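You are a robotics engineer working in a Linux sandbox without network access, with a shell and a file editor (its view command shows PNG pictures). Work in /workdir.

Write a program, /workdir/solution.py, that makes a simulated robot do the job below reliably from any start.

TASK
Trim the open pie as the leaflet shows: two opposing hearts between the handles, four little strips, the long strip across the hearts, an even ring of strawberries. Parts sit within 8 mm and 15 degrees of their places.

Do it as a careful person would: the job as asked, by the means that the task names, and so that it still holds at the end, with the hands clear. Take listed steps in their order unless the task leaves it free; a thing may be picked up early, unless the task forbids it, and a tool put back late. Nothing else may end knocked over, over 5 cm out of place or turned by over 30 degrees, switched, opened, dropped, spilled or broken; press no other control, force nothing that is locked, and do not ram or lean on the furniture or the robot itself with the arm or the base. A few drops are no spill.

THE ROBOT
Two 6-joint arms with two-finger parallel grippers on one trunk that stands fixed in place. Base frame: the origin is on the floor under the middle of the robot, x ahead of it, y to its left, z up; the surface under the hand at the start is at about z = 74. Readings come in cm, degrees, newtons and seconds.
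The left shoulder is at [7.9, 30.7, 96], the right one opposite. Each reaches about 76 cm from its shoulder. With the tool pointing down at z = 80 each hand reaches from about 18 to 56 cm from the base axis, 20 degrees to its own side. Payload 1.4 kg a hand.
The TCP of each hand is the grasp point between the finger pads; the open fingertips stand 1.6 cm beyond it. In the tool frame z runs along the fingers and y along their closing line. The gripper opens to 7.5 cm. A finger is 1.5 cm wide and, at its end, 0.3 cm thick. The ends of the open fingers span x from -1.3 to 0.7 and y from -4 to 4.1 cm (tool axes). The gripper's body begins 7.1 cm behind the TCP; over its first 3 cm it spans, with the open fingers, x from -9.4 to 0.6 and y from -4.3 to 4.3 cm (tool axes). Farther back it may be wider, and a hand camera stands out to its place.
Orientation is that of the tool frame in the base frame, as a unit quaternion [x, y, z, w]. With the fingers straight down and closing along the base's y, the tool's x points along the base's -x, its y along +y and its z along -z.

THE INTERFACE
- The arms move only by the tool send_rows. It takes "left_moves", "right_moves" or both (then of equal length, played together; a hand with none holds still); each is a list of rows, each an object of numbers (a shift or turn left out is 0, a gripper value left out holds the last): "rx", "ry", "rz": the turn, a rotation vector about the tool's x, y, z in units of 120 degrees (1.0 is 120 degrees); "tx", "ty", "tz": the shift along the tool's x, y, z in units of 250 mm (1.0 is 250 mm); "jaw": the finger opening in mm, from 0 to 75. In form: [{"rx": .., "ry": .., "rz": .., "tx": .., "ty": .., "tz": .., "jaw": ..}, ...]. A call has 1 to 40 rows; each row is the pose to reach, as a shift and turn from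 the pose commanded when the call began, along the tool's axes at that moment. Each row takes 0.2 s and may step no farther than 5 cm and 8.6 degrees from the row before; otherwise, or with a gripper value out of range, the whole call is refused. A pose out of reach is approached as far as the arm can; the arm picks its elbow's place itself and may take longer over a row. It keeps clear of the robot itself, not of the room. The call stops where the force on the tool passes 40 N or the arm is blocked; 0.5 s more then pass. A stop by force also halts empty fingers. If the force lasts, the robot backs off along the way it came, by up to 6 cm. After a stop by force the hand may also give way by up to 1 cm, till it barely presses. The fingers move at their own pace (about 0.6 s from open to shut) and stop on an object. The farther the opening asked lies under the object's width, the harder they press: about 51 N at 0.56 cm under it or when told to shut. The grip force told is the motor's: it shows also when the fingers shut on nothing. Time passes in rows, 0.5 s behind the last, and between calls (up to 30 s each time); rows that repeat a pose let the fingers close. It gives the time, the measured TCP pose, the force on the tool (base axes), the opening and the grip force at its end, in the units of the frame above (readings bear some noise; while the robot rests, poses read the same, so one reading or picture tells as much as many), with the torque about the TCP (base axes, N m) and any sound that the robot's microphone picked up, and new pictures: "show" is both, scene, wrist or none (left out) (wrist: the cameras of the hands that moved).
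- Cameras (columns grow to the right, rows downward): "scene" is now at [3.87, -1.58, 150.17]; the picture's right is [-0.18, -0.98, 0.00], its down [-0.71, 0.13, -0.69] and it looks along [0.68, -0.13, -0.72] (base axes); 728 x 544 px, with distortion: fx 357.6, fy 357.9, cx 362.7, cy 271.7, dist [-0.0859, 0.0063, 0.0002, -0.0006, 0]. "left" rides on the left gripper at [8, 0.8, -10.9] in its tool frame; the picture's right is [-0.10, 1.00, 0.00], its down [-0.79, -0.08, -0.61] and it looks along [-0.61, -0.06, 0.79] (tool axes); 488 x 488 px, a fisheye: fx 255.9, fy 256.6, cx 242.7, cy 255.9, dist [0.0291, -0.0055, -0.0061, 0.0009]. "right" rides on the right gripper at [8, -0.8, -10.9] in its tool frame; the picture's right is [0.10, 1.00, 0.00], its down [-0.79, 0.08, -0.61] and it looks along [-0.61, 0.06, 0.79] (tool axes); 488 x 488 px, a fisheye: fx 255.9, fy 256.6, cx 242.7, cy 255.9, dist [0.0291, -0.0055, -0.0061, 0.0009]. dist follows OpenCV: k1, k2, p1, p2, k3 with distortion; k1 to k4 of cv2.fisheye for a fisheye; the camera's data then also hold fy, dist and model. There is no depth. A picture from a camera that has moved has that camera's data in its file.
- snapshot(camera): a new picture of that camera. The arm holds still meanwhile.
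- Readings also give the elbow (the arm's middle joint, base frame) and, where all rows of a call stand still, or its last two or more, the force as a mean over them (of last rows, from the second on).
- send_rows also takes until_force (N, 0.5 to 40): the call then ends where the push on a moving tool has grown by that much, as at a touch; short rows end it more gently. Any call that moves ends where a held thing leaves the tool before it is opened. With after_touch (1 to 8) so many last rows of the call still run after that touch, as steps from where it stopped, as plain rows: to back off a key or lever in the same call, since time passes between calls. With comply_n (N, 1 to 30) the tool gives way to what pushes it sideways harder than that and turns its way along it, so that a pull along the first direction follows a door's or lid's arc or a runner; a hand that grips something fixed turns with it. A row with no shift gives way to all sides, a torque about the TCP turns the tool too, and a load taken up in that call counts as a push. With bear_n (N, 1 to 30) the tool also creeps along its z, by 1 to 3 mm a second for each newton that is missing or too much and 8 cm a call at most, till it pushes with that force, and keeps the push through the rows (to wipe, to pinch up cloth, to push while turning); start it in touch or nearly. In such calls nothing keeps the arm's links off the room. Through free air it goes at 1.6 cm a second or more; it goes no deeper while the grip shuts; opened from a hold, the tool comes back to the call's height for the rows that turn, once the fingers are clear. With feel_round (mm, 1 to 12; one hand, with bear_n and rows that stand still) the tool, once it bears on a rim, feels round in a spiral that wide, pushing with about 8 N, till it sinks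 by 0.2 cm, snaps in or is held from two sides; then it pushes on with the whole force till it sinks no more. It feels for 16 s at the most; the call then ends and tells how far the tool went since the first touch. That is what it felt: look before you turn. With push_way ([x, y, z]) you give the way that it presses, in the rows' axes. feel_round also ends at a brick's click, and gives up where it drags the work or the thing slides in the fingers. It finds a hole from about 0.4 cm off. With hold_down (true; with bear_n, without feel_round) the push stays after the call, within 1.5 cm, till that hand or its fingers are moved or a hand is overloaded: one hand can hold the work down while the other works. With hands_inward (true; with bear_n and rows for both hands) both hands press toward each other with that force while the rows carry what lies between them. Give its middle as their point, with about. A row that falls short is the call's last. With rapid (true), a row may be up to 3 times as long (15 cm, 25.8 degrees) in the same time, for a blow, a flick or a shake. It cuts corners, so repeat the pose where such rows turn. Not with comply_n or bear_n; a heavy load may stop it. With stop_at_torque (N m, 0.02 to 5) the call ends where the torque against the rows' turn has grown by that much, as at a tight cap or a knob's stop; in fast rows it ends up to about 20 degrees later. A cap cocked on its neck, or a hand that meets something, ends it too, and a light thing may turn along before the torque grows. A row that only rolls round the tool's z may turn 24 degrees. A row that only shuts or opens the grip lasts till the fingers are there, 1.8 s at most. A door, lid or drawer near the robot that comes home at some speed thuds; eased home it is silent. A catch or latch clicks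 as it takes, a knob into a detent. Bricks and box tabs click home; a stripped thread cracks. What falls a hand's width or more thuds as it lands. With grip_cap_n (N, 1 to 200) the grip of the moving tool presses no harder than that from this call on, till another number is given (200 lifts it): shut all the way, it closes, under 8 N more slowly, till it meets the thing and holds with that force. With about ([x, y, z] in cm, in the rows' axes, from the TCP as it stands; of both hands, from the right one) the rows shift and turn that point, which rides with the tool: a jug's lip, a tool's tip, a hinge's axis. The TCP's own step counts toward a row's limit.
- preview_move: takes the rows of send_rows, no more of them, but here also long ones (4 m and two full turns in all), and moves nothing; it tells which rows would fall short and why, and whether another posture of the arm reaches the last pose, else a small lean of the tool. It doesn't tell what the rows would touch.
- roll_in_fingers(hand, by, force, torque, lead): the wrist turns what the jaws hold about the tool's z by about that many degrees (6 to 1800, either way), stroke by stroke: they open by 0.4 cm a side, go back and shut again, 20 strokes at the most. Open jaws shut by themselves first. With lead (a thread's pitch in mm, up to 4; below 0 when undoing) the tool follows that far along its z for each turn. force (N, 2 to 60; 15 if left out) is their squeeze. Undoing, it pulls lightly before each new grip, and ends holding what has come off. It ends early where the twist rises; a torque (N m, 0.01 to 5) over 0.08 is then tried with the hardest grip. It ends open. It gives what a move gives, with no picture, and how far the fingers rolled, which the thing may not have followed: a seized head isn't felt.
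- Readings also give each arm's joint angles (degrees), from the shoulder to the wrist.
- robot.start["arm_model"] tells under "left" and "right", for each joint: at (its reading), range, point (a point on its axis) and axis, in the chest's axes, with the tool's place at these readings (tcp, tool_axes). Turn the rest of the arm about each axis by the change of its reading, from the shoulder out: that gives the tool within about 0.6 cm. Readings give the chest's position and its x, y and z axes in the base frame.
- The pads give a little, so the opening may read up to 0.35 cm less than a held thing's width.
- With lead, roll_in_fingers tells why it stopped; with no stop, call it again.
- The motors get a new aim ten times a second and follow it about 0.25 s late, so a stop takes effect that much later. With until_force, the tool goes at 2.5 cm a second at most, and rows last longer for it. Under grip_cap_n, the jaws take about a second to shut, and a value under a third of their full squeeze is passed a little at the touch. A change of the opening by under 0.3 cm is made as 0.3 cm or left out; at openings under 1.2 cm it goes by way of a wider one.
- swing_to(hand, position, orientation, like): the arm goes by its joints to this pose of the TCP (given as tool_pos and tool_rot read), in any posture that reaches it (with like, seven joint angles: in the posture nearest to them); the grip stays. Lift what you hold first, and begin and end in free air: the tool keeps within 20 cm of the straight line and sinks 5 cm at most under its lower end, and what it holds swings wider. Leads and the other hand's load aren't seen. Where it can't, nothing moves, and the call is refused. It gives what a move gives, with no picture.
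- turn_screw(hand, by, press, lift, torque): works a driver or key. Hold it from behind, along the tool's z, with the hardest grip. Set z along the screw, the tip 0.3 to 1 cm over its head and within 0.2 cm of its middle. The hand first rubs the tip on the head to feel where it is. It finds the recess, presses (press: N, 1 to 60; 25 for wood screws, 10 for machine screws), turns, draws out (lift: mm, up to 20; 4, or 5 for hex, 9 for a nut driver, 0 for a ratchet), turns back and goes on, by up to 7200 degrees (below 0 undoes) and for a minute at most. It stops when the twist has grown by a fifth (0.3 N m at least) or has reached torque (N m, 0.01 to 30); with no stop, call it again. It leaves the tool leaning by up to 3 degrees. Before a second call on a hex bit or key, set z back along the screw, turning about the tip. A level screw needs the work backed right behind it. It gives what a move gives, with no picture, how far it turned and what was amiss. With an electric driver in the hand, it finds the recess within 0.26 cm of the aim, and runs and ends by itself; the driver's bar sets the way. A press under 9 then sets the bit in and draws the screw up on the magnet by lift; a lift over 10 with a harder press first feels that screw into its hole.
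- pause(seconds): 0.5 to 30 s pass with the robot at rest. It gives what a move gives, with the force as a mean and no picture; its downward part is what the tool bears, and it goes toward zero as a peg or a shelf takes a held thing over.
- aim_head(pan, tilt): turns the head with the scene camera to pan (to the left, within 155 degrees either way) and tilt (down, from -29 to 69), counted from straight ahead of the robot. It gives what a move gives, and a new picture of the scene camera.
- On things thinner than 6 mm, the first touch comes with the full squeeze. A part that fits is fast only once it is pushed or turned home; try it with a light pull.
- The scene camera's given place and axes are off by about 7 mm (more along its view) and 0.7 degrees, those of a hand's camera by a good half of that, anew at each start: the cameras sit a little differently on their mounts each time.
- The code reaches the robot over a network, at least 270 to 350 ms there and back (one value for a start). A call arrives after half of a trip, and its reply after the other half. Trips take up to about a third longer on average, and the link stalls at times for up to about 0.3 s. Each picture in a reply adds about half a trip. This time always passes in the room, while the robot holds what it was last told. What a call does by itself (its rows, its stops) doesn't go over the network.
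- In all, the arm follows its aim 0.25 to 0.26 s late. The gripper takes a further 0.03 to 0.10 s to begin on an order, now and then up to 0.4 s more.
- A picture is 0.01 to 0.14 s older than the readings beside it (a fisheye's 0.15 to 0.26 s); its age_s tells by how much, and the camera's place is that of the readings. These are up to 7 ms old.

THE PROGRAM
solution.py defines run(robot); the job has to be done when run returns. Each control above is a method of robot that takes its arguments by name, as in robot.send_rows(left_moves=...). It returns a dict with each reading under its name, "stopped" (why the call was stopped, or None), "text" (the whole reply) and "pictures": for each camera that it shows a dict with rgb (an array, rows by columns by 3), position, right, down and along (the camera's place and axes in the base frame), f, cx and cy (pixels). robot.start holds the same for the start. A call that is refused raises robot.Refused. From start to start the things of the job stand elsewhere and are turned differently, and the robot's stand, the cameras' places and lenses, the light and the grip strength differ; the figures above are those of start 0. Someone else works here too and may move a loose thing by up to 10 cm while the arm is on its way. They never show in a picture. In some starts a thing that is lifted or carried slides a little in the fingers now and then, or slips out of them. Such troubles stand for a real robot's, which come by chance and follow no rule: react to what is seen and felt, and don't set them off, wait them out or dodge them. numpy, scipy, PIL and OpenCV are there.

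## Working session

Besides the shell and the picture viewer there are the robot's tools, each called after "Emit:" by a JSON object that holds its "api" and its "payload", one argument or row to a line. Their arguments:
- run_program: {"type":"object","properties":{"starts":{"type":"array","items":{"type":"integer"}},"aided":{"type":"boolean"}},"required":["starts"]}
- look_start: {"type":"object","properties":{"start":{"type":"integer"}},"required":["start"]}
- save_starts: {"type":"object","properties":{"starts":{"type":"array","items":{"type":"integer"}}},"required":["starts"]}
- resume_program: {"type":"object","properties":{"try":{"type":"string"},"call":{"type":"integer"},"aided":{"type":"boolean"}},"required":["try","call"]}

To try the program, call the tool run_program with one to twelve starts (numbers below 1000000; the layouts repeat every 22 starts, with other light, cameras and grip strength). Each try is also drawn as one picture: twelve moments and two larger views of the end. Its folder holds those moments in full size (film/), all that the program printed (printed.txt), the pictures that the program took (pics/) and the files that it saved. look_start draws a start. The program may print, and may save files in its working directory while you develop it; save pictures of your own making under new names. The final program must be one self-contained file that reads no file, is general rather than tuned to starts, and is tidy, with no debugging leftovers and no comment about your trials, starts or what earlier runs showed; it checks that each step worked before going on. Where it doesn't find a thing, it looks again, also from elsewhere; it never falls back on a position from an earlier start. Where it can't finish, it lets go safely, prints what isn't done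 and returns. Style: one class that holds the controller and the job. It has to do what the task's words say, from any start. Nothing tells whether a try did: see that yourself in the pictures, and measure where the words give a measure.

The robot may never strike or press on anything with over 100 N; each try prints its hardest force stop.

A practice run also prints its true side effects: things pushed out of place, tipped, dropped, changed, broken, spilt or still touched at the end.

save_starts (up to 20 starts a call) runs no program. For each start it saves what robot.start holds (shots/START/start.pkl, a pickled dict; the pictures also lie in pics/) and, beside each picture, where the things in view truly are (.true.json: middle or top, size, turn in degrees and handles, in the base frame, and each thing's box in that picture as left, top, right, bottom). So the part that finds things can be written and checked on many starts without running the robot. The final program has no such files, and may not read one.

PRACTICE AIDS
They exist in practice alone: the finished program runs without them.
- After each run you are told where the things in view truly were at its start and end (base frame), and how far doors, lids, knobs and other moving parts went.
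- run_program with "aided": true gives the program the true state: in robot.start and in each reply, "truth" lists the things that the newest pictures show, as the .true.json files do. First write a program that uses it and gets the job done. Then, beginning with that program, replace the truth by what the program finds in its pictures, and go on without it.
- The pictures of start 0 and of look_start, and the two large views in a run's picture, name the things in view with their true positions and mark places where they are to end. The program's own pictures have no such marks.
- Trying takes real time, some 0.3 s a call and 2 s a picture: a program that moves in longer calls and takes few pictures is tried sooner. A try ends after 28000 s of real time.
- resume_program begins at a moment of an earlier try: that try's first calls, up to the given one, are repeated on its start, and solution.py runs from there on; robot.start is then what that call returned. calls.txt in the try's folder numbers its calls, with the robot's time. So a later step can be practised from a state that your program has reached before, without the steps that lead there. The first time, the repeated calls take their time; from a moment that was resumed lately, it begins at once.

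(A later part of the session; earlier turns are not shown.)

```bash
cd /workdir && cat src/p5_job.py; cat dev/devlog.py
```

```text
    # ---- Handling the parts ----

    def pick(self, move):
        """Take a thing in the planned hold, steering by the hand's camera."""
        hand, thing, hold = move.hand, move.thing, move.hold

        def target():
            pose = max(alike(thing.kind, self.pose(thing)), key=lambda pose: np.sum(pose[:3, :3] * move.start[:3, :3]))
            change = unrigid(inverse(move.start) @ pose)
            if thing.lost or length(change[:3]) > 1.5 or length(change[3:]) > 20:
                raise Trouble(f"a {thing.kind} is not where it was")
            return pose @ hold.tool

        def cost(jaw):
            return self.pose_costs(hand, target()[None], jaw, self.heights([thing]))[0]

        self.make_way_for(hand)
        jaw = hold.jaw + WIDER * (cost(hold.jaw + WIDER) < cost(hold.jaw) + 0.5)
        self.hover(hand, target(), jaw=jaw)
        if not np.isfinite(cost(jaw - 0.3)):
            raise Trouble(f"there is no room to take a {thing.kind} this way")
        self.come_down(hand, target, 2.5 if thing.kind == "berry" else 1.5)
        if not self.pinch(hand, hold, 0.8 if thing.kind == "berry" else 0.6):
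            self.suppose(thing, self.pose(thing), [0.5, 0.5, 0.05, 0.3, 0.3, 10.0])
            thing.lost = True
            self.set_jaw(hand, jaw)
            raise Trouble(f"the fingers did not get a {thing.kind} properly")
        seat = rigid(unrigid(inverse(self.tool_pose(hand)) @ target()) * [1, 0, 1, 0, 1, 0]) @ inverse(hold.tool)
        squashed = apply(seat, SHAPES[thing.kind]) * [1, min(self.jaw(hand) / hold.width, 1), 1]
        self.arms[hand].held = Record(thing=thing, hold=hold, seat=seat, shape=apply(inverse(seat), squashed),
                                      source=target() @ inverse(hold.tool))
        self.suppose(thing, seat, SEATED, hand)
        thing.place = None
        self.rise(hand, look=True)

    def check_grip(self, hand):
        held = self.arms[hand].held
        if held.thing.seen < self.looks and not self.feels_grip(hand, 0.25):
            self.let_go(hand, spread=(1.5, 30.0))
            held.thing.lost = True
            raise Trouble(f"a {held.thing.kind} slipped out of the fingers")

    def let_go(self, hand, spread=(0.3, 5.0)):
        held = self.arms[hand].held
        pose, self.arms[hand].held = self.pose(held.thing), None
        self.suppose_resting(held.thing, pose[:3, 3], self.yaw(held.thing, pose),
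                             held.thing.kind == "berry" and pose[Z, Z] < 0.8, spread)
        self.set_jaw(hand, held.hold.jaw)

    def put(self, hand, goal):
        """Set the held thing down in a pose, steering by the hand's camera. A pose on the pie rides with it."""
        held, pie, on_pie = self.arms[hand].held, self.pose(self.pie), self.on_pie(goal[:3, 3])

        def target():
            self.check_grip(hand)
            wanted = self.pose(self.pie) @ inverse(pie) @ goal if on_pie else goal
            if on_pie and (self.pie.lost or length(wanted[:3, 3] - goal[:3, 3]) > 2.0):
                raise Trouble("the pie is not where it was")
            if clearance(apply(wanted, 0.7 * SHAPES[held.thing.kind]), self.heights()[0]) < -0.2:
                raise Trouble(f"there is no room to put down a {held.thing.kind}")
            tool, seat = wanted @ held.hold.tool, self.local_pose(held.thing)
            if held.thing.kind != "berry":
                tool = turn(Z, -unrigid(tool @ seat @ inverse(wanted))[3 + Z]) @ tool
            return raised(shift(wanted[:3, 3] - (tool @ seat)[:3, 3]) @ tool, 0.05)

        self.hover(hand, target())
        self.come_down(hand, target, 1.2)
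        self.let_go(hand)
        self.rise(hand, look=True)

    def put_away(self, hand):
        """Set the held thing down on the easiest free spot, or else where it came from."""
        held = self.arms[hand].held
        leans = (0.0, RIGHTING_LEAN, LYING_TILT) if held.thing.kind == "berry" else (0.0,)
        poses = np.vstack([self.free_spots(held.thing, lean).reshape(-1, 4, 4) for lean in leans] + [held.source[None]])
        costs = self.pose_costs(hand, poses @ held.hold.tool, held.hold.jaw, self.heights())
        costs += 0.02 * length(poses[:, :3, 3] - self.position(held.thing))
        costs[-1] = 100.0
        self.put(hand, poses[np.argmin(costs)])

    def put_below(self, hand):
        """Set the held thing down on whatever is under it."""
        thing, tool = self.arms[hand].held.thing, self.tool_pose(hand)
        points = np.vstack([apply(tool, np.vstack(hand_points(self.jaw(hand)))), apply(self.pose(thing), SHAPES[thing.kind])])
        try:
            self.reach(hand, raised(tool, 0.2 - clearance(points, self.heights()[0])))
        finally:
            self.let_go(hand, spread=(1.5, 30.0))

    def recover(self, hand):
        """After trouble: get the hand up and empty."""
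        for put_down in (self.put_away, self.put_away, self.put_below, None):
            try:
                if self.arms[hand].held:
                    self.check_grip(hand)
                tips = apply(self.tool_pose(hand), hand_points(self.jaw(hand))[0])
                if clearance(tips, self.heights()[0]) < HOVER / 2:
                    self.rise(hand, look=True)
                if not self.arms[hand].held:
                    return
                put_down(hand)
            except (Trouble, self.robot.Refused) as trouble:
                print("Trouble:", trouble)

    def draw_nearer(self, move):
        """Slide a berry toward the robot under a light touch; the soft arm gives way by what it is sent too low."""
        hand, berry, start = move.hand, move.thing, self.position(move.thing)

        def target():
            if berry.lost or length(self.position(berry) - start) > 1.5:
                raise Trouble("a berry is not where it was")
            return shift(self.position(berry)) @ move.tool

        self.make_way_for(hand)
        self.hover(hand, target(), jaw=3.0)
        self.reach(hand, raised(target(), 2.0), look=True)
        self.reach(hand, raised(target(), 0.7), jaw=0.0)
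        pressed = raised(target(), -1.8)
        self.reach(hand, pressed)
        self.suppose_resting(berry, start + 0.7 * move.way[:3, 3], self.yaw(berry), self.is_lying(berry))
        berry.lost = True
        self.send({hand: self.line(hand, move.way @ pressed)}, pace=0.2)
        self.reach(hand, raised(self.tool_pose(hand), 3.0))
        self.rise(hand, look=True, jaw=4.0)
        if berry.lost or length(self.position(berry) - start) < 1.0:
            raise Trouble("a berry did not come nearer")

    def carry_out(self, move):
        try:
            if move.hold is None:
                self.draw_nearer(move)
            else:
                self.pick(move)
                self.put(move.hand, move.goal)
        except (Trouble, self.robot.Refused) as trouble:
            print("Trouble:", trouble)
            move.thing.setbacks += 1
            self.recover(move.hand)

    # ---- Sliding the pie ----

    def pie_frame(self):
        """The pie's pose with y along its handles and x away from the robot."""
        return max(self.pose(self.pie) @ turn(Z, np.array([90.0, 270.0])), key=lambda pose: pose[X, X])

    def hooks(self, distance):
        """Poses in the pie's frame in which the shut fingers stand behind the handles, to pull it that far."""
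        frame, hooks = self.pie_frame(), {}
        maps = self.heights(without=[part for part in self.parts if not self.is_on_pie(part)])
        steepest = 54.0 if min(self.reaches(frame[:3, 3])) < 51 else 66.0
        inward, tilt, depth = combinations(np.arange(0.0, 50.0, 8.0), np.arange(38.0, steepest, 3.0), [0.7, 0.2])
        along = frame @ shift(np.linspace(0.0, 1.0, 5)[:, None, None] * [-distance - HOOK_GAP, 0, 0])
        body, boards = hand_points(0.0)[1], cv2.dilate(self.ground, disc(MARGINS[1] / CELL))
        for hand in HANDS:
            tools = (shift([3.05 + HOOK_GAP, SIDE[hand] * 14.5, HANDLE - TABLE - 0.2])
                     @ hand_turn(-SIDE[hand] * inward, tilt) @ shift(np.c_[0 * depth - 0.7, 0 * depth, depth]))
            costs = sum(self.awkwardness(hand, raised(along[[0, -1]] @ tools, above)).sum(0) for above in (0.0, HOVER))
            room = np.minimum(clearance(apply(frame @ tools, body), maps[0]),
                              clearance(apply(along @ tools, body), boards).min(0) - 0.3)
            costs += np.where(room < -0.15, np.inf, (inward / 30) ** 2 - 6 * depth + np.maximum(tilt - 53, 0) / 2)
            if not np.isfinite(costs.min()):
                return None
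            hooks[hand] = tools[np.argmin(costs)]
        return hooks

    def is_on_pie(self, part):
        return part.origin is not None and self.on_pie(self.position(part))

    def swept(self, distance, hooks):
        """The points that the pie, and the hands that pull it, pass through."""
        pie = [revolved([(0.0, 11.2), (1.6, 12.1), (3.2, 12.9)], 90), apply(turn(Z, 90), np.vstack(HANDLE_SHAPES))]
        hands = [apply(hook, np.vstack(hand_points(0.0))) for hook in hooks.values()]
        along = self.pie_frame() @ shift(np.linspace(0.2, 1.0, 30)[:, None] * [-distance, 0, 0])
        return np.vstack([*apply(along, np.vstack(pie + hands)), apply(self.pie_frame(), np.vstack(hands))])

    def in_the_way(self, distance, hooks):
        swept = self.swept(distance, hooks)
        return [part for part in self.resting() if not part.lost and not self.is_on_pie(part)
                and clearance(swept, self.heights(only=[part])[1]) < 0.3]

    def slide_pie(self, distance):
        """Pull the pie toward the robot, with a finger behind each handle."""
        hooks = self.hooks(distance)
        self.park()
        for hand in HANDS:
            self.hover(hand, self.pie_frame() @ hooks[hand], jaw=3.0)
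            self.set_jaw(hand, 0.0)
        if self.pie.lost or self.in_the_way(distance, hooks):
            raise Trouble("the pie's way is not clear")
        for hand in HANDS:
            self.come_down(hand, lambda: self.pie_frame() @ hooks[hand], 3.0)
        frame, before = self.pie_frame(), self.pose(self.pie)
        try:
            self.drag(frame, hooks, distance + HOOK_GAP)
        finally:
            done = max(-self.hook_shifts(frame, hooks)[:, X].mean() - HOOK_GAP, 0.0)
            self.suppose(self.pie, shift(-done * frame[:3, X]) @ before, [1.0, 1.0, 0.02, 0.02, 0.02, 5.0])
            self.take_along(before)
            for clear in ([0.0, 0.0, 0.0], HOOK_GAP * frame[:3, X], [0.0, 0.0, HOVER]):
                self.send({hand: self.line(hand, shift(clear) @ self.tool_pose(hand)) for hand in HANDS}, pace=0.5)
        for hand in HANDS:
            self.reach(hand, raised(self.tool_pose(hand), 3.0), jaw=4.0, look=True)

    def hook_shifts(self, frame, hooks):
        return np.array([(inverse(frame) @ self.tool_pose(hand) - hooks[hand])[:3, 3] for hand in HANDS])

    def drag(self, frame, hooks, distance):
        """Pull in short steps, each with just the force that it takes. A finger that rides up bears down."""
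        forces, got, rise, step, stalls = np.zeros(2), np.zeros(2), np.zeros(2), HOOK_GAP, 0
        while got.mean() < distance - 0.5 and stalls < 3 and rise.max() < 1.8:
            aims = np.minimum(0.7 * got + 0.3 * got.mean() + step, distance)
            pushes = -np.c_[forces, np.zeros(2), 2.0 * np.maximum(rise - 0.5, 0)] @ frame[:3, :3].T
            self.send({hand: self.line(hand, frame @ shift([-aim, 0, 0]) @ hooks[hand]) for hand, aim in zip(HANDS, aims)},
                      pace=0.25, pushes=dict(zip(HANDS, pushes)))
            before, (got, _, rise) = got, self.hook_shifts(frame, hooks).T * [[-1], [1], [1]]
            progress = np.mean(got - before)
            stalls = (stalls + 1) * (progress < 0.3 and forces.max() == PULL_FORCE)
            forces = np.clip(forces + np.clip(3.0 * (aims - got), -1.5, 2.0), 0.0, PULL_FORCE)
            step = np.clip(2.0 * progress, 0.8, 2.0)

    def pull_needed(self):
        """How far the pie should come so that both hands can work all over it, as far as the boards allow."""
        frame = self.pie_frame()
        boards = cv2.dilate(self.ground, disc(1.2 / CELL))
        for distance in np.arange(28.0):
            middle, further = apply(frame, np.array([[-distance, 0, 0], [-distance - 1, 0, 0]]))
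            front = further[:2] + circle(11.0, 72)[20:53]
            if max(self.reaches(middle)) < 52 or further[X] < 41 or boards[cells(front)].max() > TABLE + 0.1:
                break
        return next((pull for pull in (distance, min(distance, 5.0)) if pull > 3 and self.hooks(pull)), 0.0)

    def fetch_pie(self):
        """Bring the pie within easy reach, after clearing its way."""
        for _ in range(16):
            self.keep_track()
            distance = 0.0 if self.pie.lost else self.pull_needed()
            if not distance:
                break
            hooks, lane = self.hooks(distance), np.zeros(MAP_SHAPE, np.uint8)
            draw(lane, self.swept(distance, hooks), 1)
            self.reserved, blockers = lane > 0, self.in_the_way(distance, hooks)
            try:
                if blockers:
                    move = self.move_aside(blockers)
                    if move is None:
                        break
                    self.carry_out(move)
                else:
                    self.slide_pie(distance)
            except (Trouble, self.robot.Refused) as trouble:
                print("Trouble:", trouble)
                for hand in HANDS:
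                    self.recover(hand)
        self.reserved[:] = False

    # ---- The job ----

    def goals(self, index):
        """The poses that are right for a place of the design."""
        kind, along, across, yaw = DESIGN[index]
        pie = self.pose(self.pie)
        floor = FILLING + PASTRY_THICKNESS * (kind == "long strip")
        return alike(kind, resting_pose(kind, (pie @ [along, across, 0, 1])[:2], floor, bearing(pie[:3, X]) + yaw))

    def miss(self, part, index):
        """How far a part is from a place: in cm, and in degrees."""
        errors = unrigid(inverse(self.goals(index)) @ self.pose(part))
        return length(errors[0, :3]), (90.0 * self.is_lying(part) if part.kind == "berry" else length(errors[:, 3:]).min())

    def open_places(self):
        """Match the parts that lie right with their places, and give the places that are left, in their order."""
        for part in self.resting():
            slack, part.place = 1.0 + 0.4 * (part.place is not None or part.setbacks > 2), None
            for index in (index for index, (kind, *_) in enumerate(DESIGN) if kind == part.kind and not part.lost):
                distance, angle = self.miss(part, index)
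                if distance < 0.45 * slack and angle < 8.0 * slack:
                    part.place = index
        places = set(range(len(DESIGN))) - {part.place for part in self.parts}
        kinds = [kind for kind, *_ in DESIGN]
        return sorted(places, key=lambda index: (kinds.index(kinds[index]), -self.goals(index)[0, X, 3]))

    def next_move(self, places):
        """The move that best serves the first of the open places, or another of its kind."""
        kind = DESIGN[places[0]][0]
        loose = [part for part in self.resting() if part.place is None and not part.lost]
        parts = [part for part in loose if part.kind == kind]
        strays = [part for part in loose if self.is_on_pie(part)]
        if any(part.kind != kind for part in strays):
            return self.move_aside(strays)
        parts = strays or parts
        far = [part for part in parts if kind == "berry" and min(self.reaches(self.position(part))) > FAR]
        standing = [part for part in parts if not self.is_lying(part) and part not in far]
        places = [index for index in places if DESIGN[index][0] == kind]
        if strays:
            places.sort(key=lambda index: self.miss(strays[0], index)[0])
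        for leans in ([0.0], [-10.0, 10.0]) if kind.endswith("strip") else ([0.0],):
            for index in places[:3] if standing else ():
                goals = (self.goals(index)[:, None] @ turn(X, np.array(leans))).reshape(-1, 4, 4)
                move = self.best_move(standing, lambda part: raised(goals, leans[-1] / 100))
                if move:
                    return move
        lying = [part for part in parts if self.is_lying(part)]
        move = self.best_move(lying, lambda part: self.free_spots(part, RIGHTING_LEAN)[:, 0])
        for berry in () if move else far:
            if berry.setbacks % 4 < 3 and not self.is_lying(berry):
                move = move or self.plan_stroke(berry)
        if move is None:
            neighbours = [other for other in loose if other not in parts
                          and any(length(self.position(other) - self.position(part)) < 8 for part in parts)]
            move = self.move_aside([part for part in parts + neighbours if part.setbacks < 8])
            for berry in far:
                move = move or berry.setbacks < 8 and self.plan_stroke(berry)
            if move:
                move.thing.setbacks += 1
        return move

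    def trim(self):
        """Fill the open places one by one, until a last look finds them all filled."""
        checked, searches = False, 0
        for _ in range(70):
            self.keep_track()
            places = self.open_places()
            move = self.next_move(places) if places and not self.pie.lost else None
            if move:
                self.carry_out(move)
                checked = False
            elif not places and not checked:
                self.inspect()
                checked = True
            elif places and searches < 4:
                kind = DESIGN[places[0]][0]
                self.look_closely([part for part in self.resting() if part.kind == kind and part.place is None])
                self.search()
                searches += 1
            else:
                break

    def inspect(self):
        middle = self.position(self.pie) + [0, 0, FILLING - TABLE]
        for twist in (-30.0, 30.0):
            self.look_at(self.nearer_hand(middle), middle, twist)

    def run(self):
        try:
            self.get_bearings()
            self.fetch_pie()
            self.trim()
        except (Trouble, self.robot.Refused) as trouble:
            print("Trouble:", trouble)
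        for hand in HANDS:
            self.recover(hand)
        self.park()
        left = range(len(DESIGN)) if self.pie.origin is None else self.open_places()
        print("Not done: " + ", ".join(DESIGN[index][0] for index in left) if left else "The pie is trimmed.")


def run(robot):
    PieTrimmer(robot).run()


import pickle, time, traceback, os
LIMIT, SEARCHES = 2200, 8
np.set_printoptions(precision=2, suppress=True, linewidth=200)
NAME = {'thick pastry heart': 'heart', 'little pastry strip': 'little strip', 'long pastry strip': 'long strip', 'hulled strawberry': 'berry', 'open strawberry pie': 'pie'}


def plain(x):
    if isinstance(x, Record):
        return {'__rec__': id(x), **{k: plain(v) for k, v in x.__dict__.items()}}
    if isinstance(x, dict):
        return {k: plain(v) for k, v in x.items()}
    if isinstance(x, list):
        return [plain(v) for v in x]
    return x


class Dev(PieTrimmer):
    n = 0
    stage = ''
    maps = None

    def say(self, *a):
        print('%3d %5.1f' % (self.n, self.reading['t']), *a, flush=True)

    def name(self, t):
        return 'pie' if t is self.pie else '%s%d' % (t.kind.replace(' ', '_'), self.parts.index(t))

    def call(self, control, **a):
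        self.n += 1
        if self.reading['t'] > LIMIT:
            raise TimeoutError('dev time limit')
        super().call(control, **a)
        self.calls = getattr(self, 'calls', [])
        self.calls.append(dict(n=self.n, control=control, stage=self.stage, cmd={h: self.arms[h].command.copy() for h in HANDS}, hands=[h for h in HANDS if h + '_moves' in a],
                               r={k: v for k, v in self.reading.items() if k != 'pictures'}))
        if self.reading['stopped']:
            self.say('STOPPED', self.reading['stopped'])

    def dump(self, name):
        d = {k: v for k, v in self.__dict__.items() if k not in ('robot', 'calls', 'ground', 'table', 'clutter', 'reserved', 'maps')}
        d['reading'] = dict(self.reading, pictures={c: {k: v for k, v in p.items() if k != 'rgb'} for c, p in self.reading['pictures'].items()})
        d['maps'] = [cv2.imencode('.png', m.astype(np.uint8))[1] for m in (self.ground > 74.1, self.table, self.clutter, self.reserved)]
        pickle.dump(plain(d), open(name, 'wb'))

    def study(self, view):
        self.dump('s%03d_%s.pkl' % (self.n, view.camera))
        before = [t.lost for t in (self.pie, *self.parts)]
        cam = self.camera_pose(view)
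        t0 = time.process_time()
        super().study(view)
        now = self.camera_pose(view)
        ch = [('-' if t.lost else '+') + self.name(t) for t, b in zip((self.pie, *self.parts), before) if t.lost != b]
        held = view.camera != 'scene' and self.arms[view.camera].held
        self.say('   look', view.camera, self.stage, '%.1fs' % (time.process_time() - t0), 'cam', unrigid(inverse(cam) @ now), 'seen', sum(t.seen == self.looks for t in self.parts), 'pie' * (self.pie.seen == self.looks), *ch,
                 *(('held', held.thing.seen == self.looks, self.state[held.thing.slots]) if held else ()))

    def truth_of(self, t):
        T = [x for x in self.reading.get('truth') or [] if NAME.get(x['name']) == t.kind]
        if T:
            x = min(T, key=lambda x: length(self.position(t)[:2] - x['centre'][:2]))
            return 'true %s yaw %s tilt %s' % (x['centre'], x['yaw'], x['tilt'])
        return ''

    def reach(self, hand, pose, **o):
        super().reach(hand, pose, **o)
        if VERBOSE:
            self.say('      reach err', self.tool_pose(hand)[:3, 3] - pose[:3, 3], unrigid(inverse(pose) @ self.tool_pose(hand))[3:], 'F', self.reading[hand + '_ft_force'])

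    def settle(self, hand, pose):
        super().settle(hand, pose)
        self.say('     settled', self.tool_pose(hand)[:3, 3] - pose[:3, 3])

    def set_jaw(self, hand, *a):
        super().set_jaw(hand, *a)
        self.grips = getattr(self, 'grips', []) + ['%d/%d' % (self.jaw(hand) * 100 + .5, self.reading[hand + '_grip_force'] * 10 + .5)]

    def feels_grip(self, hand, least):
        ok = super().feels_grip(hand, least)
        self.grips = getattr(self, 'grips', []) + ['(%d/%d)' % (self.jaw(hand) * 100 + .5, self.reading[hand + '_grip_force'] * 10 + .5)]
        return ok

    def pinch(self, hand, hold, *a):
        self.grips = []
        ok = super().pinch(hand, hold, *a)
        self.say('     grip', ok, 'w%.2f' % hold.width, *self.grips)
        return ok

    def let_go(self, hand, **o):
        self.say('     letgo', self.jaw(hand), self.reading[hand + '_grip_force'])
        super().let_go(hand, **o)

    def pick(self, m):
        tool = m.start @ m.hold.tool
        tilt = lambda p: np.degrees(np.arccos(-p[2, 2]))
        self.say('PICK', self.name(m.thing), m.hand, 'cost %.1f' % m.cost, 'at', m.start[:3, 3], 'lying' * int(m.start[2, 2] < .8), 'to', m.goal[:3, 3], 'tilt %.0f/%.0f' % (tilt(tool), tilt(m.goal @ m.hold.tool)), 'slant %.2f' % tool[2, 1], 'w %.2f' % m.hold.width, 'jaw %.1f' % m.hold.jaw, 'q', self.joints_for(m.hand, tool).round())
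        self.stage = 'pick'
        super().pick(m)

    def draw_nearer(self, m):
        self.say('RAKE', self.name(m.thing), self.position(m.thing), 'r %.1f' % min(self.reaches(self.position(m.thing))), 'lying' * int(self.is_lying(m.thing)), m.way[:3, 3])
        self.stage = 'rake'
        super().draw_nearer(m)
        self.say('RAKED', self.position(m.thing), 'r %.1f' % min(self.reaches(self.position(m.thing))), 'lying' * int(self.is_lying(m.thing)))

    def put(self, hand, goal):
        t = self.arms[hand].held.thing
        self.stage = 'put'
        super().put(hand, goal)
        i = min((i for i, d in enumerate(DESIGN) if d[0] == t.kind), key=lambda i: self.miss(t, i)[0])
        self.say('PUT', self.name(t), 'seen' if t.seen == self.looks else 'LOST' if t.lost else 'UNSEEN', self.position(t), 'yaw %.0f' % self.yaw(t), 'lying' * int(self.is_lying(t)), 'off', self.position(t) - goal[:3, 3], 'miss %d %.2f %.0f' % (i, *self.miss(t, i)) if self.is_on_pie(t) else '', self.truth_of(t))
        self.stage = ''

    def slide_pie(self, d):
        self.say('SLIDE', d, self.position(self.pie), self.yaw(self.pie))
        self.stage = 'slide'
        super().slide_pie(d)
        self.stage = ''
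        self.say('SLID', self.position(self.pie), self.yaw(self.pie), self.pie.lost, self.truth_of(self.pie))

    def send(self, paths, **o):
        super().send(paths, **o)
        if o.get('pushes'):
            self.say('      loaded', *[(self.tool_pose(h)[:3, 3], (self.arms[h].command - self.joints(h)).round(1), o['pushes'][h].round(1)) for h in paths])

    def search(self):
        self.say('SEARCH', *[self.name(t) for t in self.missing()])
        self.searches = getattr(self, 'searches', 0) + 1
        if self.searches > SEARCHES:
            raise TimeoutError('dev search limit')
        super().search()

    def world(self):
        for t in (self.pie, *self.parts):
            self.say('  ', self.name(t), 'LOST' * t.lost, *((self.position(t), 'yaw %.0f' % self.yaw(t), 'lying' * int(self.is_lying(t)), t.place, '%.2f %.0f' % self.miss(t, t.place) if t.place is not None else '') if t.origin is not None else ()))

    def get_bearings(self):
        super().get_bearings()
        self.world()
        self.dump('world.pkl')
        if STOP == 'bearings':
            raise Trouble('stop')

    def fetch_pie(self):
        super().fetch_pie()
        if STOP == 'fetch':
            raise Trouble('stop')

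    def end_check(self):
        if not self.robot.start.get('truth'):
            return
        T = self.robot.aim_head(pan=-12.0, tilt=58.0)['truth']
        T = [t for t in T if t['centre'][2] > 78]
        pie = dict(centre=np.mean([t['centre'] for t in T], 0), yaw=self.yaw(self.pie))
        for _ in range(3):
            frame = inverse(shift(pie['centre']) @ turn(Z, pie['yaw']))
            out, twist = [], []
            for kind, u, v, yaw in DESIGN:
                t = min((t for t in T if NAME.get(t['name']) == kind), key=lambda t: length((frame @ np.r_[t['centre'], 1])[:2] - [u, v]))
                p = (frame @ np.r_[t['centre'], 1])[:2]
                out.append((length(p - [u, v]), abs(wrap(t['yaw'] - pie['yaw'] - yaw, SYMMETRY[kind])) * (kind != 'berry'), t['tilt']))
                twist += [wrap(bearing(p) - bearing(np.array([u, v])))] * (kind == 'berry')
            pie['yaw'] += np.median(twist)
        out = np.array(out)
        print('TRUE fit', pie['centre'][:2], '%.1f' % pie['yaw'])
        self.say('ERRS', *['%.1f/%d/%d' % tuple(o) for o in out])
        print('TRUE max %.2f cm %.0f deg tilt %.0f' % tuple(out.max(0)))

    def run(self):
        t0 = time.time()
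        try:
            super().run()
        except Exception:
            print(traceback.format_exc())
        self.world()
        try:
            self.end_check()
        except Exception:
            print(traceback.format_exc())
        self.dump('end.pkl')
        pickle.dump(self.calls, open('calls.pkl', 'wb'))
        print('real %.0f s, cpu %.0f s' % (time.time() - t0, time.process_time()))


def run(robot):
    import contextlib, sys
    with open('log.txt', 'w') as f, contextlib.redirect_stdout(f):
        Dev(robot).run()
    L = open('log.txt').read().splitlines()
    print('\n'.join(x[:110] for x in L if x.startswith(('Trouble', 'Not done', 'The pie', 'real', 'Traceback', 'TRUE')))[-900:])
```

```bash
cd /workdir && cat dev/lg.sh; for s in 0 4 2; do echo == $s; grep -n -A28 -m1 "SLIDE" runs/036_start$s/log.txt | sed -e 's/array//g' | cut -c1-210 | grep -v "look\|settled"; done
```

```text
#!/bin/bash
# lg.sh RUN [pattern] : short log
f=$(ls -d /workdir/runs/*$1 | tail -1)/log.txt
grep -E "${2:-PICK|PUT|RAKE|Trouble|SEARCH|SLID| grip |Not done|The pie}" $f | sed 's/array//g; s/  */ /g; s/\[ /[/g; s/ \]/]/g; s/; the commanded pose is now the measured one//' | cut -c1-${3:-170}
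== 0
43: 41 129.6 SLIDE 20.0 [ 61.46 -14.8   74.01] 89.56340234113145
50- 55 171.2       loaded (([66.03, -0.52, 78.38]), ([-0.5, -0.8,  0.5,  0.8, -0.2, -0.4]), ([0., 0., 0.])) (([ 65.96, -29.28,  77.94]), ([ 0.1, -0.9,  0.6,  0.8,  0.4,  0.3]), ([0., 0., 0.]))
51- 56 173.2       loaded (([65.71, -0.56, 78.45]), ([-0.8, -0.5,  0.5,  2.4,  0.5, -0.5]), ([-1.5,  0. ,  0. ])) (([ 65.8 , -29.35,  78.  ]), ([ 0.1, -0.7,  1.2,  3.6,  0.1,  0.1]), ([-1.8,  0. ,  0. ]))
52- 57 175.3       loaded (([65.52, -0.48, 78.54]), ([-1.2, -0.1,  0.5,  4.1,  1.5, -0.6]), ([-3.2,  0. ,  0. ])) (([ 65.63, -29.32,  78.06]), ([ 0.1,  0. ,  0.8,  6.2, -0.6,  0.1]), ([-3.8,  0. ,  0. ]))
53- 58 177.4       loaded (([65.36, -0.59, 78.62]), ([-1.6,  0. ,  1.3,  4.9,  2.7, -0.6]), ([-4.9,  0. , -0.1])) (([ 65.4 , -29.29,  78.  ]), ([ 0.1,  0.2,  1.5,  7.5, -0.5,  0. ]), ([-5.8,  0.1,  0. ]))
54- 59 179.4       loaded (([64.92, -0.74, 78.63]), ([-1.9,  0.7,  1.2,  6. ,  3. , -0.8]), ([-6.7,  0.1, -0.3])) (([ 64.96, -29.32,  78.03]), ([ 0. ,  0.6,  2. ,  8.3, -0.6, -0. ]), ([-7.6,  0.1,  0. ]))
55- 60 181.4       loaded (([64.49, -0.78, 78.81]), ([-2.1,  1. ,  1.3,  6.6,  2.7, -1.3]), ([-7.7,  0.1, -0.3])) (([ 64.41, -29.35,  78.08]), ([ 0. ,  0.9,  2.4,  8.1, -0.8, -0.1]), ([-8.8,  0.1,  0. ]))
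56- 61 183.5       loaded (([63.72, -0.92, 78.87]), ([-2.2,  1.5,  1.5,  7.7,  3.3, -1.2]), ([-8.9,  0.1, -0.6])) (([ 63.7 , -29.36,  78.21]), ([ 0.1,  1.3,  2.6,  8.9, -0.8, -0.1]), ([-9.9,  0.1,  0. ]))
57- 62 185.8       loaded (([62.52, -1.01, 78.92]), ([-2.3,  1.4,  2.3,  7.4,  3.7, -1.3]), ([-9.5,  0.1, -0.8])) (([ 62.33, -29.41,  78.32]), ([ 0.2,  1.8,  2.2,  9.5, -0.9, -0.1]), ([-10.5,   0.1,   0. ]))
58- 63 188.2       loaded (([60.72, -1.19, 78.94]), ([-2.3,  1.6,  2.2,  8.6,  4.1, -1.4]), ([-10.3,   0.1,  -0.8])) (([ 60.44, -29.5 ,  78.31]), ([ 0.3,  1.7,  2.8,  9. , -1.2,  0.1]), ([-10.5,   0.1,  -0.2]))
59- 64 190.8       loaded (([58.83, -1.3 , 79.06]), ([-2.3,  1.8,  2.1,  8.8,  4.1, -1.3]), ([-10.5,   0.1,  -0.9])) (([ 58.68, -29.54,  78.46]), ([ 0.4,  1.9,  2.9,  9.1, -1.3,  0.4]), ([-10.5,   0.1,  -0.1]))
60- 65 193.2       loaded (([56.99, -1.32, 79.09]), ([-2.3,  1.9,  2.1,  9.4,  4. , -1.3]), ([-10.5,   0.1,  -1.1])) (([ 56.97, -29.57,  78.47]), ([ 0.7,  2.1,  2.7, 10. , -1.4,  0.4]), ([-10.5,   0.1,  -0.4]))
61- 66 195.7       loaded (([55.3 , -1.43, 79.3 ]), ([-2.2,  1.9,  2.2,  9.9,  4.5, -1.2]), ([-10.5,   0.1,  -1.2])) (([ 55.31, -29.62,  78.54]), ([ 0.7,  2. ,  3.3,  9.4, -1.6,  0.4]), ([-10.5,   0.1,  -0.5]))
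62- 67 198.2       loaded (([52.76, -1.9 , 79.45]), ([-1.5,  2.9,  2.5,  8. ,  3.8, -1.1]), ([-10.5,   0.1,  -1.6])) (([ 54.17, -29.74,  78.65]), ([ 0.8,  1.8,  3.3, 11.1, -2. ,  0.6]), ([-10.5,   0.1,  -0.6]))
63- 68 201.2 STOPPED stopped in row 8 (right hand): the arm was blocked (hand on something outside); the commanded pose is now the measured one
64-Trouble: stopped in row 8 (right hand): the arm was blocked (hand on something outside); the commanded pose is now the measured one
65- 71 207.3 SLIDE 7.0 [ 48.39 -14.68  74.01] 89.4942668174098
69-Trouble: the hand fell short of its aim
71- 87 255.4 SLIDE 10.0 [ 51.35 -15.34  74.02] 94.26132279724621
== 4
55: 62 175.2 SLIDE 19.0 [ 60.74 -14.24  74.01] 89.46958273572795
62- 75 220.2       loaded (([65.39, -0.19, 78.53]), ([-0.3, -1. ,  0.8,  0.5,  0. , -0.5]), ([0., 0., 0.])) (([ 65.09, -28.77,  78.02]), ([ 0.3, -1.2,  0.9,  0.2,  0.3,  0.2]), ([0., 0., 0.]))
63- 76 222.3       loaded (([65.07, -0.29, 78.67]), ([-0.8, -0.6,  0.6,  2.6,  0.9, -0.7]), ([-1.7,  0. ,  0. ])) (([ 64.9 , -28.81,  78.16]), ([ 0.2, -0.9,  1.2,  2.2,  0.1, -0.2]), ([-1.4,  0. ,  0. ]))
64- 77 224.4       loaded (([64.9 , -0.36, 78.76]), ([-1.1, -0.2,  1.1,  4.4,  1.3, -0.7]), ([-3.6,  0. , -0.2])) (([ 64.71, -28.79,  78.07]), ([ 0.2, -0.4,  1. ,  5.2, -0.4,  0.3]), ([-3.4,  0. ,  0. ]))
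65- 78 226.6       loaded (([64.62, -0.39, 78.75]), ([-1.4,  0.2,  1.2,  5.6,  2.3, -0.7]), ([-5.5,  0.1, -0.4])) (([ 64.51, -28.82,  78.23]), ([ 0.2,  0.2,  1.1,  7. , -0.5, -0.1]), ([-5.3,  0.1,  0. ]))
66- 79 228.6       loaded (([64.29, -0.45, 78.81]), ([-1.8,  0.5,  1.4,  6.5,  3.2, -0.6]), ([-7.1,  0.1, -0.4])) (([ 64.01, -28.82,  78.14]), ([ 0.2,  0.5,  1.6,  7.7, -0.6,  0.3]), ([-7.1,  0.1,  0. ]))
67- 80 230.7       loaded (([63.74, -0.59, 78.97]), ([-2.1,  1.1,  1.6,  6.9,  2.8, -1.2]), ([-8.5,  0.1, -0.5])) (([ 63.49, -28.85,  78.29]), ([ 0.3,  0.8,  1.9,  7.5, -0.6, -0.1]), ([-8. ,  0.1,  0. ]))
68- 81 233.0       loaded (([63.06, -0.73, 79.06]), ([-2.2,  1.3,  1.8,  7.8,  3.3, -1.1]), ([-9.4,  0.1, -0.8])) (([ 62.78, -28.87,  78.37]), ([ 0.3,  1.1,  1.9,  8.8, -0.7,  0.5]), ([-8.9,  0.1, -0.1]))
69- 82 235.3       loaded (([61.88, -0.89, 79.18]), ([-2.3,  1.7,  2. ,  8.9,  3.6, -1.3]), ([-10.5,   0.1,  -1. ])) (([ 61.6 , -28.92,  78.46]), ([ 0.4,  1.6,  2.2,  9.3, -0.9,  0.4]), ([-10. ,   0.1,  -0.3]))
70- 83 237.7       loaded (([60.23, -1.02, 79.3 ]), ([-2.2,  1.6,  2.4,  8.7,  3.8, -1.4]), ([-10.5,   0.1,  -1.3])) (([ 59.98, -28.98,  78.6 ]), ([ 0.4,  1.6,  3.1,  9.4, -1.1,  0.4]), ([-10.5,   0.1,  -0.5]))
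71- 84 240.2       loaded (([58.55, -1.13, 79.32]), ([-2.2,  1.7,  2.3,  9.2,  3.5, -1.4]), ([-10.5,   0.1,  -1.5])) (([ 58.39, -29.04,  78.66]), ([ 0.5,  1.9,  2.7, 10.4, -1.3,  0.4]), ([-10.5,   0.1,  -0.7]))
72- 85 242.7       loaded (([56.98, -1.24, 79.45]), ([-2.2,  1.7,  2.6, 10. ,  3.5, -1.4]), ([-10.5,   0.1,  -1.6])) (([ 56.84, -29.08,  78.72]), ([ 0.4,  2.1,  2.5, 10.9, -1.5,  0.3]), ([-10.5,   0.1,  -0.8]))
73- 86 245.1       loaded (([55.37, -1.31, 79.63]), ([-2.1,  2. ,  2.5, 10.3,  3.7, -1.4]), ([-10.5,   0.1,  -1.8])) (([ 55.34, -29.11,  78.83]), ([ 0.8,  2.2,  2.9, 10.6, -1.6,  0.4]), ([-10.5,   0.1,  -1. ]))
74- 87 247.8       loaded (([53.29, -1.37, 79.71]), ([-1.8,  2.8,  2.2,  9.3,  3.9, -1.2]), ([-10.5,   0.1,  -2.2])) (([ 54.24, -29.24,  78.89]), ([ 0.8,  2. ,  3.1, 11.9, -2. ,  0.6]), ([-10.5,   0.1,  -1.2]))
75- 88 250.7 STOPPED stopped in row 8 (right hand): the arm was blocked (hand on something outside); the commanded pose is now the measured one
76-Trouble: stopped in row 8 (right hand): the arm was blocked (hand on something outside); the commanded pose is now the measured one
77- 91 257.0 SLIDE 8.0 [ 49.21 -14.12  74.01] 89.42121772335258
81-Trouble: the hand fell short of its aim
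82-106 303.8 SLIDE 10.0 [ 51.88 -14.68  74.01] 93.9220569067043
== 2
43: 37 127.0 SLIDE 18.0 [62.    4.48 74.  ] 89.32984135051666
50- 49 166.4       loaded (([66.61, 19.01, 77.93]), ([-0.4, -1. ,  0.8,  0.3, -0.3, -0.4]), ([0., 0., 0.])) (([66.44, -9.98, 78.1 ]), ([ 0.5, -0.8,  0.4,  1. ,  0.3,  0.4]), ([0., 0., 0.]))
51- 50 168.5       loaded (([66.43, 19.04, 78.01]), ([-0.5, -0.7,  0.4,  3.2,  0.3, -0.3]), ([-1.3,  0. ,  0. ])) (([66.24, -9.97, 78.18]), ([ 0.8, -0.8,  1. ,  2.7, -0.6,  0.4]), ([-1.7,  0. ,  0. ]))
52- 51 170.5       loaded (([66.31, 18.96, 78.07]), ([-0.5, -0.3, -0.1,  5. ,  1.2, -0.2]), ([-3.3,  0. ,  0. ])) (([66.08, -9.82, 78.09]), ([ 1. , -0.4,  0.8,  5.2, -1.6,  0.5]), ([-3.7,  0. ,  0. ]))
53- 52 172.6       loaded (([66.12, 18.94, 78.06]), ([-0.6, -0. ,  1.5,  6.4,  1.2, -0.2]), ([-5.3,  0.1,  0. ])) (([65.91, -9.9 , 78.14]), ([ 1.4, -0.1,  1.4,  6.4, -1.7,  0.6]), ([-5.7,  0.1,  0. ]))
54- 53 174.7       loaded (([65.73, 18.95, 78.03]), ([-0.8,  0.4,  1.8,  7.4,  1.6, -0.1]), ([-7.2,  0.1,  0. ])) (([65.34, -9.81, 78.12]), ([ 1.6,  0.5,  1.5,  7.1, -2.6,  0.5]), ([-7.6,  0.1,  0. ]))
55- 54 176.7       loaded (([65.04, 18.97, 78.15]), ([-0.9,  0.8,  2. ,  7.6,  1.6, -0.2]), ([-8.3,  0.1,  0. ])) (([64.63, -9.77, 78.33]), ([ 1.6,  0.8,  1.9,  6.7, -2.5,  0.7]), ([-8.3,  0.1,  0. ]))
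56- 55 179.0       loaded (([63.85, 19.11, 78.09]), ([-1.1,  0.8,  2.5,  7.8,  1.5, -0.3]), ([-9.3,  0.1,  0. ])) (([63.55, -9.77, 78.35]), ([ 1.6,  0.8,  2.4,  7.1, -3. ,  0.8]), ([-9.1,  0.1, -0.1]))
57- 56 181.5       loaded (([61.98, 19.26, 78.19]), ([-1.1,  1.3,  2.2,  8.6,  1.6, -0.6]), ([-9.9,  0.1,  0. ])) (([61.75, -9.61, 78.48]), ([ 1.7,  1.3,  2.1,  8.2, -3.1,  1. ]), ([-9.9,  0.1, -0.1]))
58- 57 183.9       loaded (([60.21, 19.33, 78.29]), ([-1.3,  1.4,  2.5,  8.9,  2.3, -0.7]), ([-10.3,   0.1,   0. ])) (([60.02, -9.53, 78.58]), ([ 1.8,  1.6,  2.4,  8.8, -3.2,  0.9]), ([-10.5,   0.1,  -0.4]))
59- 58 186.4       loaded (([58.49, 19.39, 78.43]), ([-1.4,  1.6,  2.8,  8.9,  2.3, -0.6]), ([-10.5,   0.1,  -0.1])) (([58.35, -9.41, 78.74]), ([ 1.7,  1.7,  2.7,  8.8, -3.3,  0.9]), ([-10.5,   0.1,  -0.6]))
60- 59 188.8       loaded (([56.95, 19.43, 78.51]), ([-1.3,  1.7,  2.9,  9.5,  2.8, -0.9]), ([-10.5,   0.1,  -0.4])) (([56.86, -9.42, 78.77]), ([ 1.8,  1.8,  2.9,  9.4, -3.5,  1.2]), ([-10.5,   0.1,  -0.9]))
61- 60 191.3       loaded (([55.48, 19.45, 78.6 ]), ([-1.4,  1.9,  2.6, 10.1,  2.9, -0.8]), ([-10.5,   0.1,  -0.6])) (([55.32, -9.33, 78.84]), ([ 1.7,  2. ,  2.7,  9.6, -3.5,  1.1]), ([-10.5,   0.1,  -1. ]))
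62- 61 193.9       loaded (([54.23, 19.51, 78.65]), ([-1.5,  1.9,  2.9, 10.4,  3.1, -0.6]), ([-10.5,   0.1,  -0.7])) (([54.09, -9.34, 78.93]), ([ 1.8,  1.9,  2.8, 10.3, -4. ,  0.8]), ([-10.5,   0.1,  -1.1]))
63- 62 196.3       loaded (([52.91, 19.52, 78.69]), ([-1.5,  2. ,  3.2, 10.4,  3.2, -0.7]), ([-10.5,   0.1,  -0.8])) (([52.77, -9.33, 79.  ]), ([ 1.8,  2.1,  3.1, 10.2, -4.1,  0.7]), ([-10.5,   0.1,  -1.3]))
64- 63 198.9       loaded (([51.75, 19.57, 78.77]), ([-1.5,  2.1,  2.9, 10.9,  3.5, -0.9]), ([-10.5,   0.1,  -0.9])) (([51.68, -9.28, 79.08]), ([ 1.9,  2.1,  2.9, 10.7, -4.3,  0.9]), ([-10.5,   0.1,  -1.4]))
65- 64 201.3       loaded (([50.59, 19.63, 78.74]), ([-1.6,  2.1,  3. , 11.3,  3.5, -1. ]), ([-10.5,   0.1,  -1.1])) (([50.37, -9.26, 79.06]), ([ 1.8,  2.4,  2.8, 10.9, -4.5,  1.1]), ([-10.5,   0.1,  -1.6]))
66- 65 203.8       loaded (([49.48, 19.59, 78.86]), ([-1.4,  2.3,  2.9, 11.6,  3.9, -0.9]), ([-10.5,   0.1,  -1. ])) (([49.3 , -9.16, 79.23]), ([ 1.9,  2.3,  3. , 11. , -4.3,  1.3]), ([-10.5,   0.1,  -1.6]))
67- 66 206.8 STOPPED stopped in row 8 (left hand): the arm was blocked (hand on something outside); the commanded pose is now the measured one
68-Trouble: stopped in row 8 (left hand): the arm was blocked (hand on something outside); the commanded pose is now the measured one
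69- 69 213.1 PICK heart1 left cost 0.6 at [52.46 35.27 75.16]  to [46.32  7.54 78.7 ] tilt 7/6 slant 0.00 w 4.30 jaw 5.0 q [ 5. 54. 61. 61.  5. 63.]
```

```bash
cd /workdir && for s in 1 2 3 6; do echo == $s; grep -E "PICK| grip |letgo" runs/036_start$s/log.txt | awk '/PICK/{n=$4; for(i=1;i<=NF;i++) if($i=="tilt") t=$(i+1)} / grip /{s=""; for(i=4;i<=NF;i++) s=s" "$i; printf "%s %s%s", substr(n,1,3), t, s} /letgo/{print " ->", $4, $5}'; done | cut -c1-200
```

```text
== 1
ber 2/2 True w2.79 311/1 280/1 (280/0) 350/1 301/1 273/7 (273/15) 273/9 -> 2.73 0.8
ber 2/2 True w2.79 301/1 273/11 (273/15) 273/9 -> 2.73 1.3
ber 10/10 True w2.79 304/0 273/0 (273/0) 343/1 294/0 266/16 (266/14) 266/9 -> 2.66 1.1
hea 30/30 True w4.30 458/1 430/1 (430/7) 430/6 -> 4.3 0.3
hea 38/38 True w4.30 458/1 430/6 (430/0) 500/3 451/5 423/7 (423/3) 500/1 441/0 417/15 (413/15) 413/11 -> 4.13 0.6
lit 38/38 True w1.40 165/1 136/8 (136/9) 136/5 -> 1.36 0.1
lit 46/46 True w3.60 385/0 357/8 (357/2) 427/0 374/0 346/4 (346/10) 346/8 -> 3.46 1.0
lit 26/26 True w3.60 388/0 357/0 (357/2) 427/1 378/0 350/5 (350/8) 430/0 371/1 343/11 (343/11) 343/13 -> 3.43 0.8
lit 33/34 True w1.40 171/0 144/1 (144/0) 210/0 161/1 133/12 (133/10) 133/9 -> 1.33 1.1
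lon 42/42 True w1.10 133/0 105/10 (105/12) 105/8 -> 1.05 0.9
ber 14/14 True w2.79 311/1 280/1 (280/0) 350/0 301/0 269/4 (269/3) 350/1 290/0 266/17 (266/25) 266/14 -> 2.66 2.5
ber 9/10 True w2.79 304/0 276/6 (276/17) 276/2 -> 2.76 0.3
ber 9/10 True w2.79 304/1 276/5 (276/1) 346/1 297/1 269/24 (269/27) 269/20 -> 2.69 1.7
ber 2/2 True w2.79 311/0 280/1 (280/1) 350/2 301/1 273/4 (273/4) 353/0 290/1 266/29 (266/24) 266/17 -> 2.66 2.3
ber 3/2 True w2.79 304/0 276/3 (276/5) 346/0 297/0 269/19 (269/24) 269/19 -> 2.69 1.8
ber 26/26 True w2.79 311/0 280/1 (280/1) 350/0 301/0 273/3 (273/12) 273/1 -> 2.73 0.4
ber 46/46 True w2.79 301/0 273/15 (276/16) 276/12 -> 2.73 0.8
ber 54/54 True w2.50 273/1 255/1 (255/1) 318/1 266/0 238/0 (238/0) 318/1 255/0 231/18 (231/16) 231/12 -> 2.31 1.4
ber 54/32 True w2.79 311/0 280/1 (280/1) 350/0 301/0 269/4 (269/3) 350/1 290/1 262/17 (262/19) 262/20 -> 2.66 2.0
ber 26/26 True w2.79 304/0 276/9 (276/15) 276/4 -> 2.76 1.3
ber 38/38 True w2.79 304/1 280/13 (280/16) 280/18 -> 2.76 0.8
ber 34/52 True w2.79 308/1 276/1 (276/1) 346/2 297/0 269/7 (269/5) 350/2 290/1 262/19 (262/18) 262/21 -> 2.62 2.0
ber 18/18 True w2.79 304/3 273/0 (273/1) 343/0 301/0 273/2 (273/0) 350/0 290/0 266/16 (262/16) 262/21 -> 2.66 2.2
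== 2
ber 6/6 True w2.79 310/0 281/1 (281/0) 350/0 300/1 274/15 (274/17) 274/13 -> 2.74 1.2
hea 7/6 True w4.30 454/1 425/5 (425/0) 494/0 454/0 425/4 (425/5) 494/1 444/0 415/2 (415/9) 415/7 -> 4.15 1.1
hea 6/6 True w4.30 456/1 427/6 (427/2) 497/1 446/0 418/5 (420/9) 418/8 -> 4.18 1.4
hea 14/14 True w4.30 458/1 430/4 (430/2) 499/1 449/1 420/11 (420/5) 499/1 439/1 410/9 (410/12) 410/11 -> 4.1 0.6
lit 18/18 True w3.60 391/0 360/0 (360/0) 432/1 382/0 353/4 (353/11) 353/4 -> 3.53 0.8
lit 14/14 True w3.60 391/1 362/0 (362/1) 432/1 382/1 353/10 (353/4) 353/10 -> 3.53 0.5
lit 2/2 True w3.60 384/1 355/3 (355/10) 355/7 -> 3.55 0.8
lit 2/2 True w3.60 384/1 355/15 (355/17) 355/14 -> 3.58 1.1
lon 6/6 True w1.10 137/1 108/15 (108/17) 108/15 -> 1.08 1.6
ber 33/34 True w2.79 302/0 276/18 (276/14) 276/11 -> 2.76 1.3
ber 34/34 True w2.79 310/0 278/1 (278/2) 348/0 300/2 271/11 (271/12) 271/15 -> 2.71 0.8
ber 10/10 True w2.79 305/0 276/1 (276/0) 346/1 295/1 266/13 (266/13) 266/10 -> 2.66 1.0
ber 37/38 True w2.79 307/1 276/3 (278/1) 348/1 298/5 269/10 (269/17) 269/10 -> 2.69 0.9
ber 25/26 True w2.79 310/1 281/5 (281/4) 350/0 300/2 274/12 (274/18) 274/10 -> 2.74 1.5
ber 33/34 True w2.79 302/1 274/14 (274/12) 274/12 -> 2.74 1.9
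ber 25/26 True w2.79 302/1 276/8 (276/7) 276/9 -> 2.76 0.7
ber 26/26 True w2.79 305/0 276/5 (276/2) 346/1 295/0 269/15 (269/20) 269/17 -> 2.69 1.6
ber 42/42 True w2.79 310/1 278/2 (278/5) 348/1 300/1 271/15 (271/18) 271/15 -> 2.71 1.1
ber 45/46 True w2.79 302/0 271/1 (271/1) 353/0 302/0 271/0 (271/0) 353/1 293/2 264/14 (264/17) 264/17 -> 2.64 1.3
== 3
hea 18/18 True w4.30 461/2 430/3 (432/8) 432/2 -> 4.32 0.9
hea 18/18 True w4.30 461/1 432/3 (432/0) 501/0 451/0 422/5 (422/10) 422/7 -> 4.22 0.5
hea 6/6 True w4.30 454/1 424/6 (426/4) 494/0 445/1 416/10 (418/9) 418/9 -> 4.16 1.0
lit 30/30 True w1.40 163/0 134/12 (134/10) 134/18 -> 1.34 0.2
lit 34/34 True w3.60 384/0 355/6 (355/9) 355/3 -> 3.55 0.3
lit 14/14 True w3.60 386/0 357/9 (357/9) 357/4 -> 3.57 0.6
lit 29/30 True w3.60 387/0 358/7 (358/7) 429/1 378/1 349/10 (349/2) 429/0 370/0 341/12 (341/12) 341/12 -> 3.41 0.8
lon 26/26 True w1.10 141/1 110/0 (110/1) 181/1 131/1 102/15 (102/12) 102/12 -> 1.02 1.5
ber 26/26 True w2.79 306/1 277/3 (277/3) 347/2 298/3 270/15 (270/20) 270/14 -> 2.7 1.5
ber 25/26 True w2.79 310/4 282/1 (282/3) 350/7 301/1 274/13 (274/14) 274/7 -> 2.74 1.5
ber 30/30 True w2.79 302/0 275/10 (275/10) 346/0 294/0 269/24 (269/26) 269/19 -> 2.69 2.5
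ber 2/2 True w2.79 307/0 278/1 (278/0) 347/1 298/0 270/11 (270/12) 270/15 -> 2.7 0.8
ber 14/14 True w2.70 301/1 270/2 (270/1) 341/1 291/0 264/19 (264/20) 264/19 -> 2.64 2.1
ber 22/22 True w2.79 304/0 275/8 (275/5) 342/1 293/0 267/23 (267/29) 267/29 -> 2.67 2.2
ber 30/30 True w2.79 307/1 277/3 (277/3) 347/2 298/0 270/20 (270/19) 270/14 -> 2.7 2.2
ber 42/42 True w2.79 310/2 282/1 (282/2) 350/1 301/1 274/14 (274/14) 274/9 -> 2.74 1.2
ber 45/46 False w2.79 302/0 283/1 (283/0) 342/0 293/1 262/1 (262/1) 342/0 293/1 262/1 (262/0) 342/0 283/0 253/1 (253/0) 342/1 274/1 243/9 (243/3)ber 46/46 True w2.79 304/0 275/4 (275/1) 346/0 294/1 26
ber 49/50 True w2.79 309/5 278/0 (278/1) 349/0 299/0 269/1 (269/0) 349/1 290/0 259/1 (259/1) 349/0 278/0 250/1 (250/0) 349/0 269/0 242/8 (242/15) 242/13 -> 2.4 0.5
== 6
ber 2/2 True w2.79 309/0 281/0 (281/1) 351/1 299/0 273/16 (273/11) 273/13 -> 2.73 0.9
hea 29/30 True w4.30 460/1 432/6 (432/9) 432/6 -> 4.32 1.0
hea 26/26 True w4.30 460/2 432/0 (432/1) 502/1 452/1 424/7 (424/9) 424/6 -> 4.24 0.6
lit 30/30 True w3.60 385/0 356/12 (356/11) 356/12 -> 3.56 1.1
lit 14/14 True w3.60 385/0 356/0 (356/3) 426/2 377/0 348/10 (348/12) 348/10 -> 3.48 1.2
lit 14/14 True w3.60 390/1 359/6 (359/2) 429/1 380/0 351/10 (351/18) 351/11 -> 3.51 0.8
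lit 10/10 True w3.60 390/0 361/4 (361/1) 432/0 382/0 351/3 (351/5) 432/1 372/1 346/11 (346/11) 346/16 -> 3.46 1.3
lon 26/26 True w1.10 135/0 107/14 (107/10) 107/10 -> 1.07 1.2
ber 17/18 True w2.79 309/0 281/1 (281/1) 351/1 299/0 273/7 (273/11) 273/7 -> 2.73 0.6
ber 34/34 True w2.79 302/1 273/5 (273/4) 343/1 294/3 286/1 (286/0) 346/11 294/0 268/14 (268/20) 268/17 -> 2.68 2.0
ber 34/34 True w2.79 307/1 276/5 (276/2) 346/1 296/1 268/13 (268/11) 268/11 -> 2.68 1.2
ber 2/2 True w2.79 307/0 278/1 (278/1) 348/1 299/0 268/6 (268/5) 348/0 289/0 263/18 (263/18) 263/23 -> 2.63 2.2
ber 34/34 True w2.79 304/0 273/2 (273/3) 343/1 294/1 265/15 (265/11) 265/19 -> 2.65 1.1
ber 17/18 True w2.79 307/1 276/5 (276/2) 346/0 296/1 268/10 (268/13) 268/8 -> 2.68 1.6
ber 21/22 True w2.79 309/0 278/1 (278/1) 348/0 299/0 270/17 (270/20) 270/15 -> 2.7 1.6
ber 26/26 True w2.79 309/0 281/2 (281/1) 351/1 299/1 273/14 (273/11) 273/8 -> 2.73 0.9
ber 42/42 True w2.79 304/0 273/8 (273/14) 273/4 -> 2.73 0.8
ber 46/46 True w2.79 309/1 281/3 (281/3) 351/0 302/3 273/2 (273/4) 351/0 291/4 265/9 (265/17) 265/19 -> 2.65 1.6
ber 46/46 True w2.79 309/1 281/1 (281/1) 351/0 299/0 270/8 (270/5) 351/1 291/1 265/18 (265/16) 265/15 -> 2.65 2.5
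```

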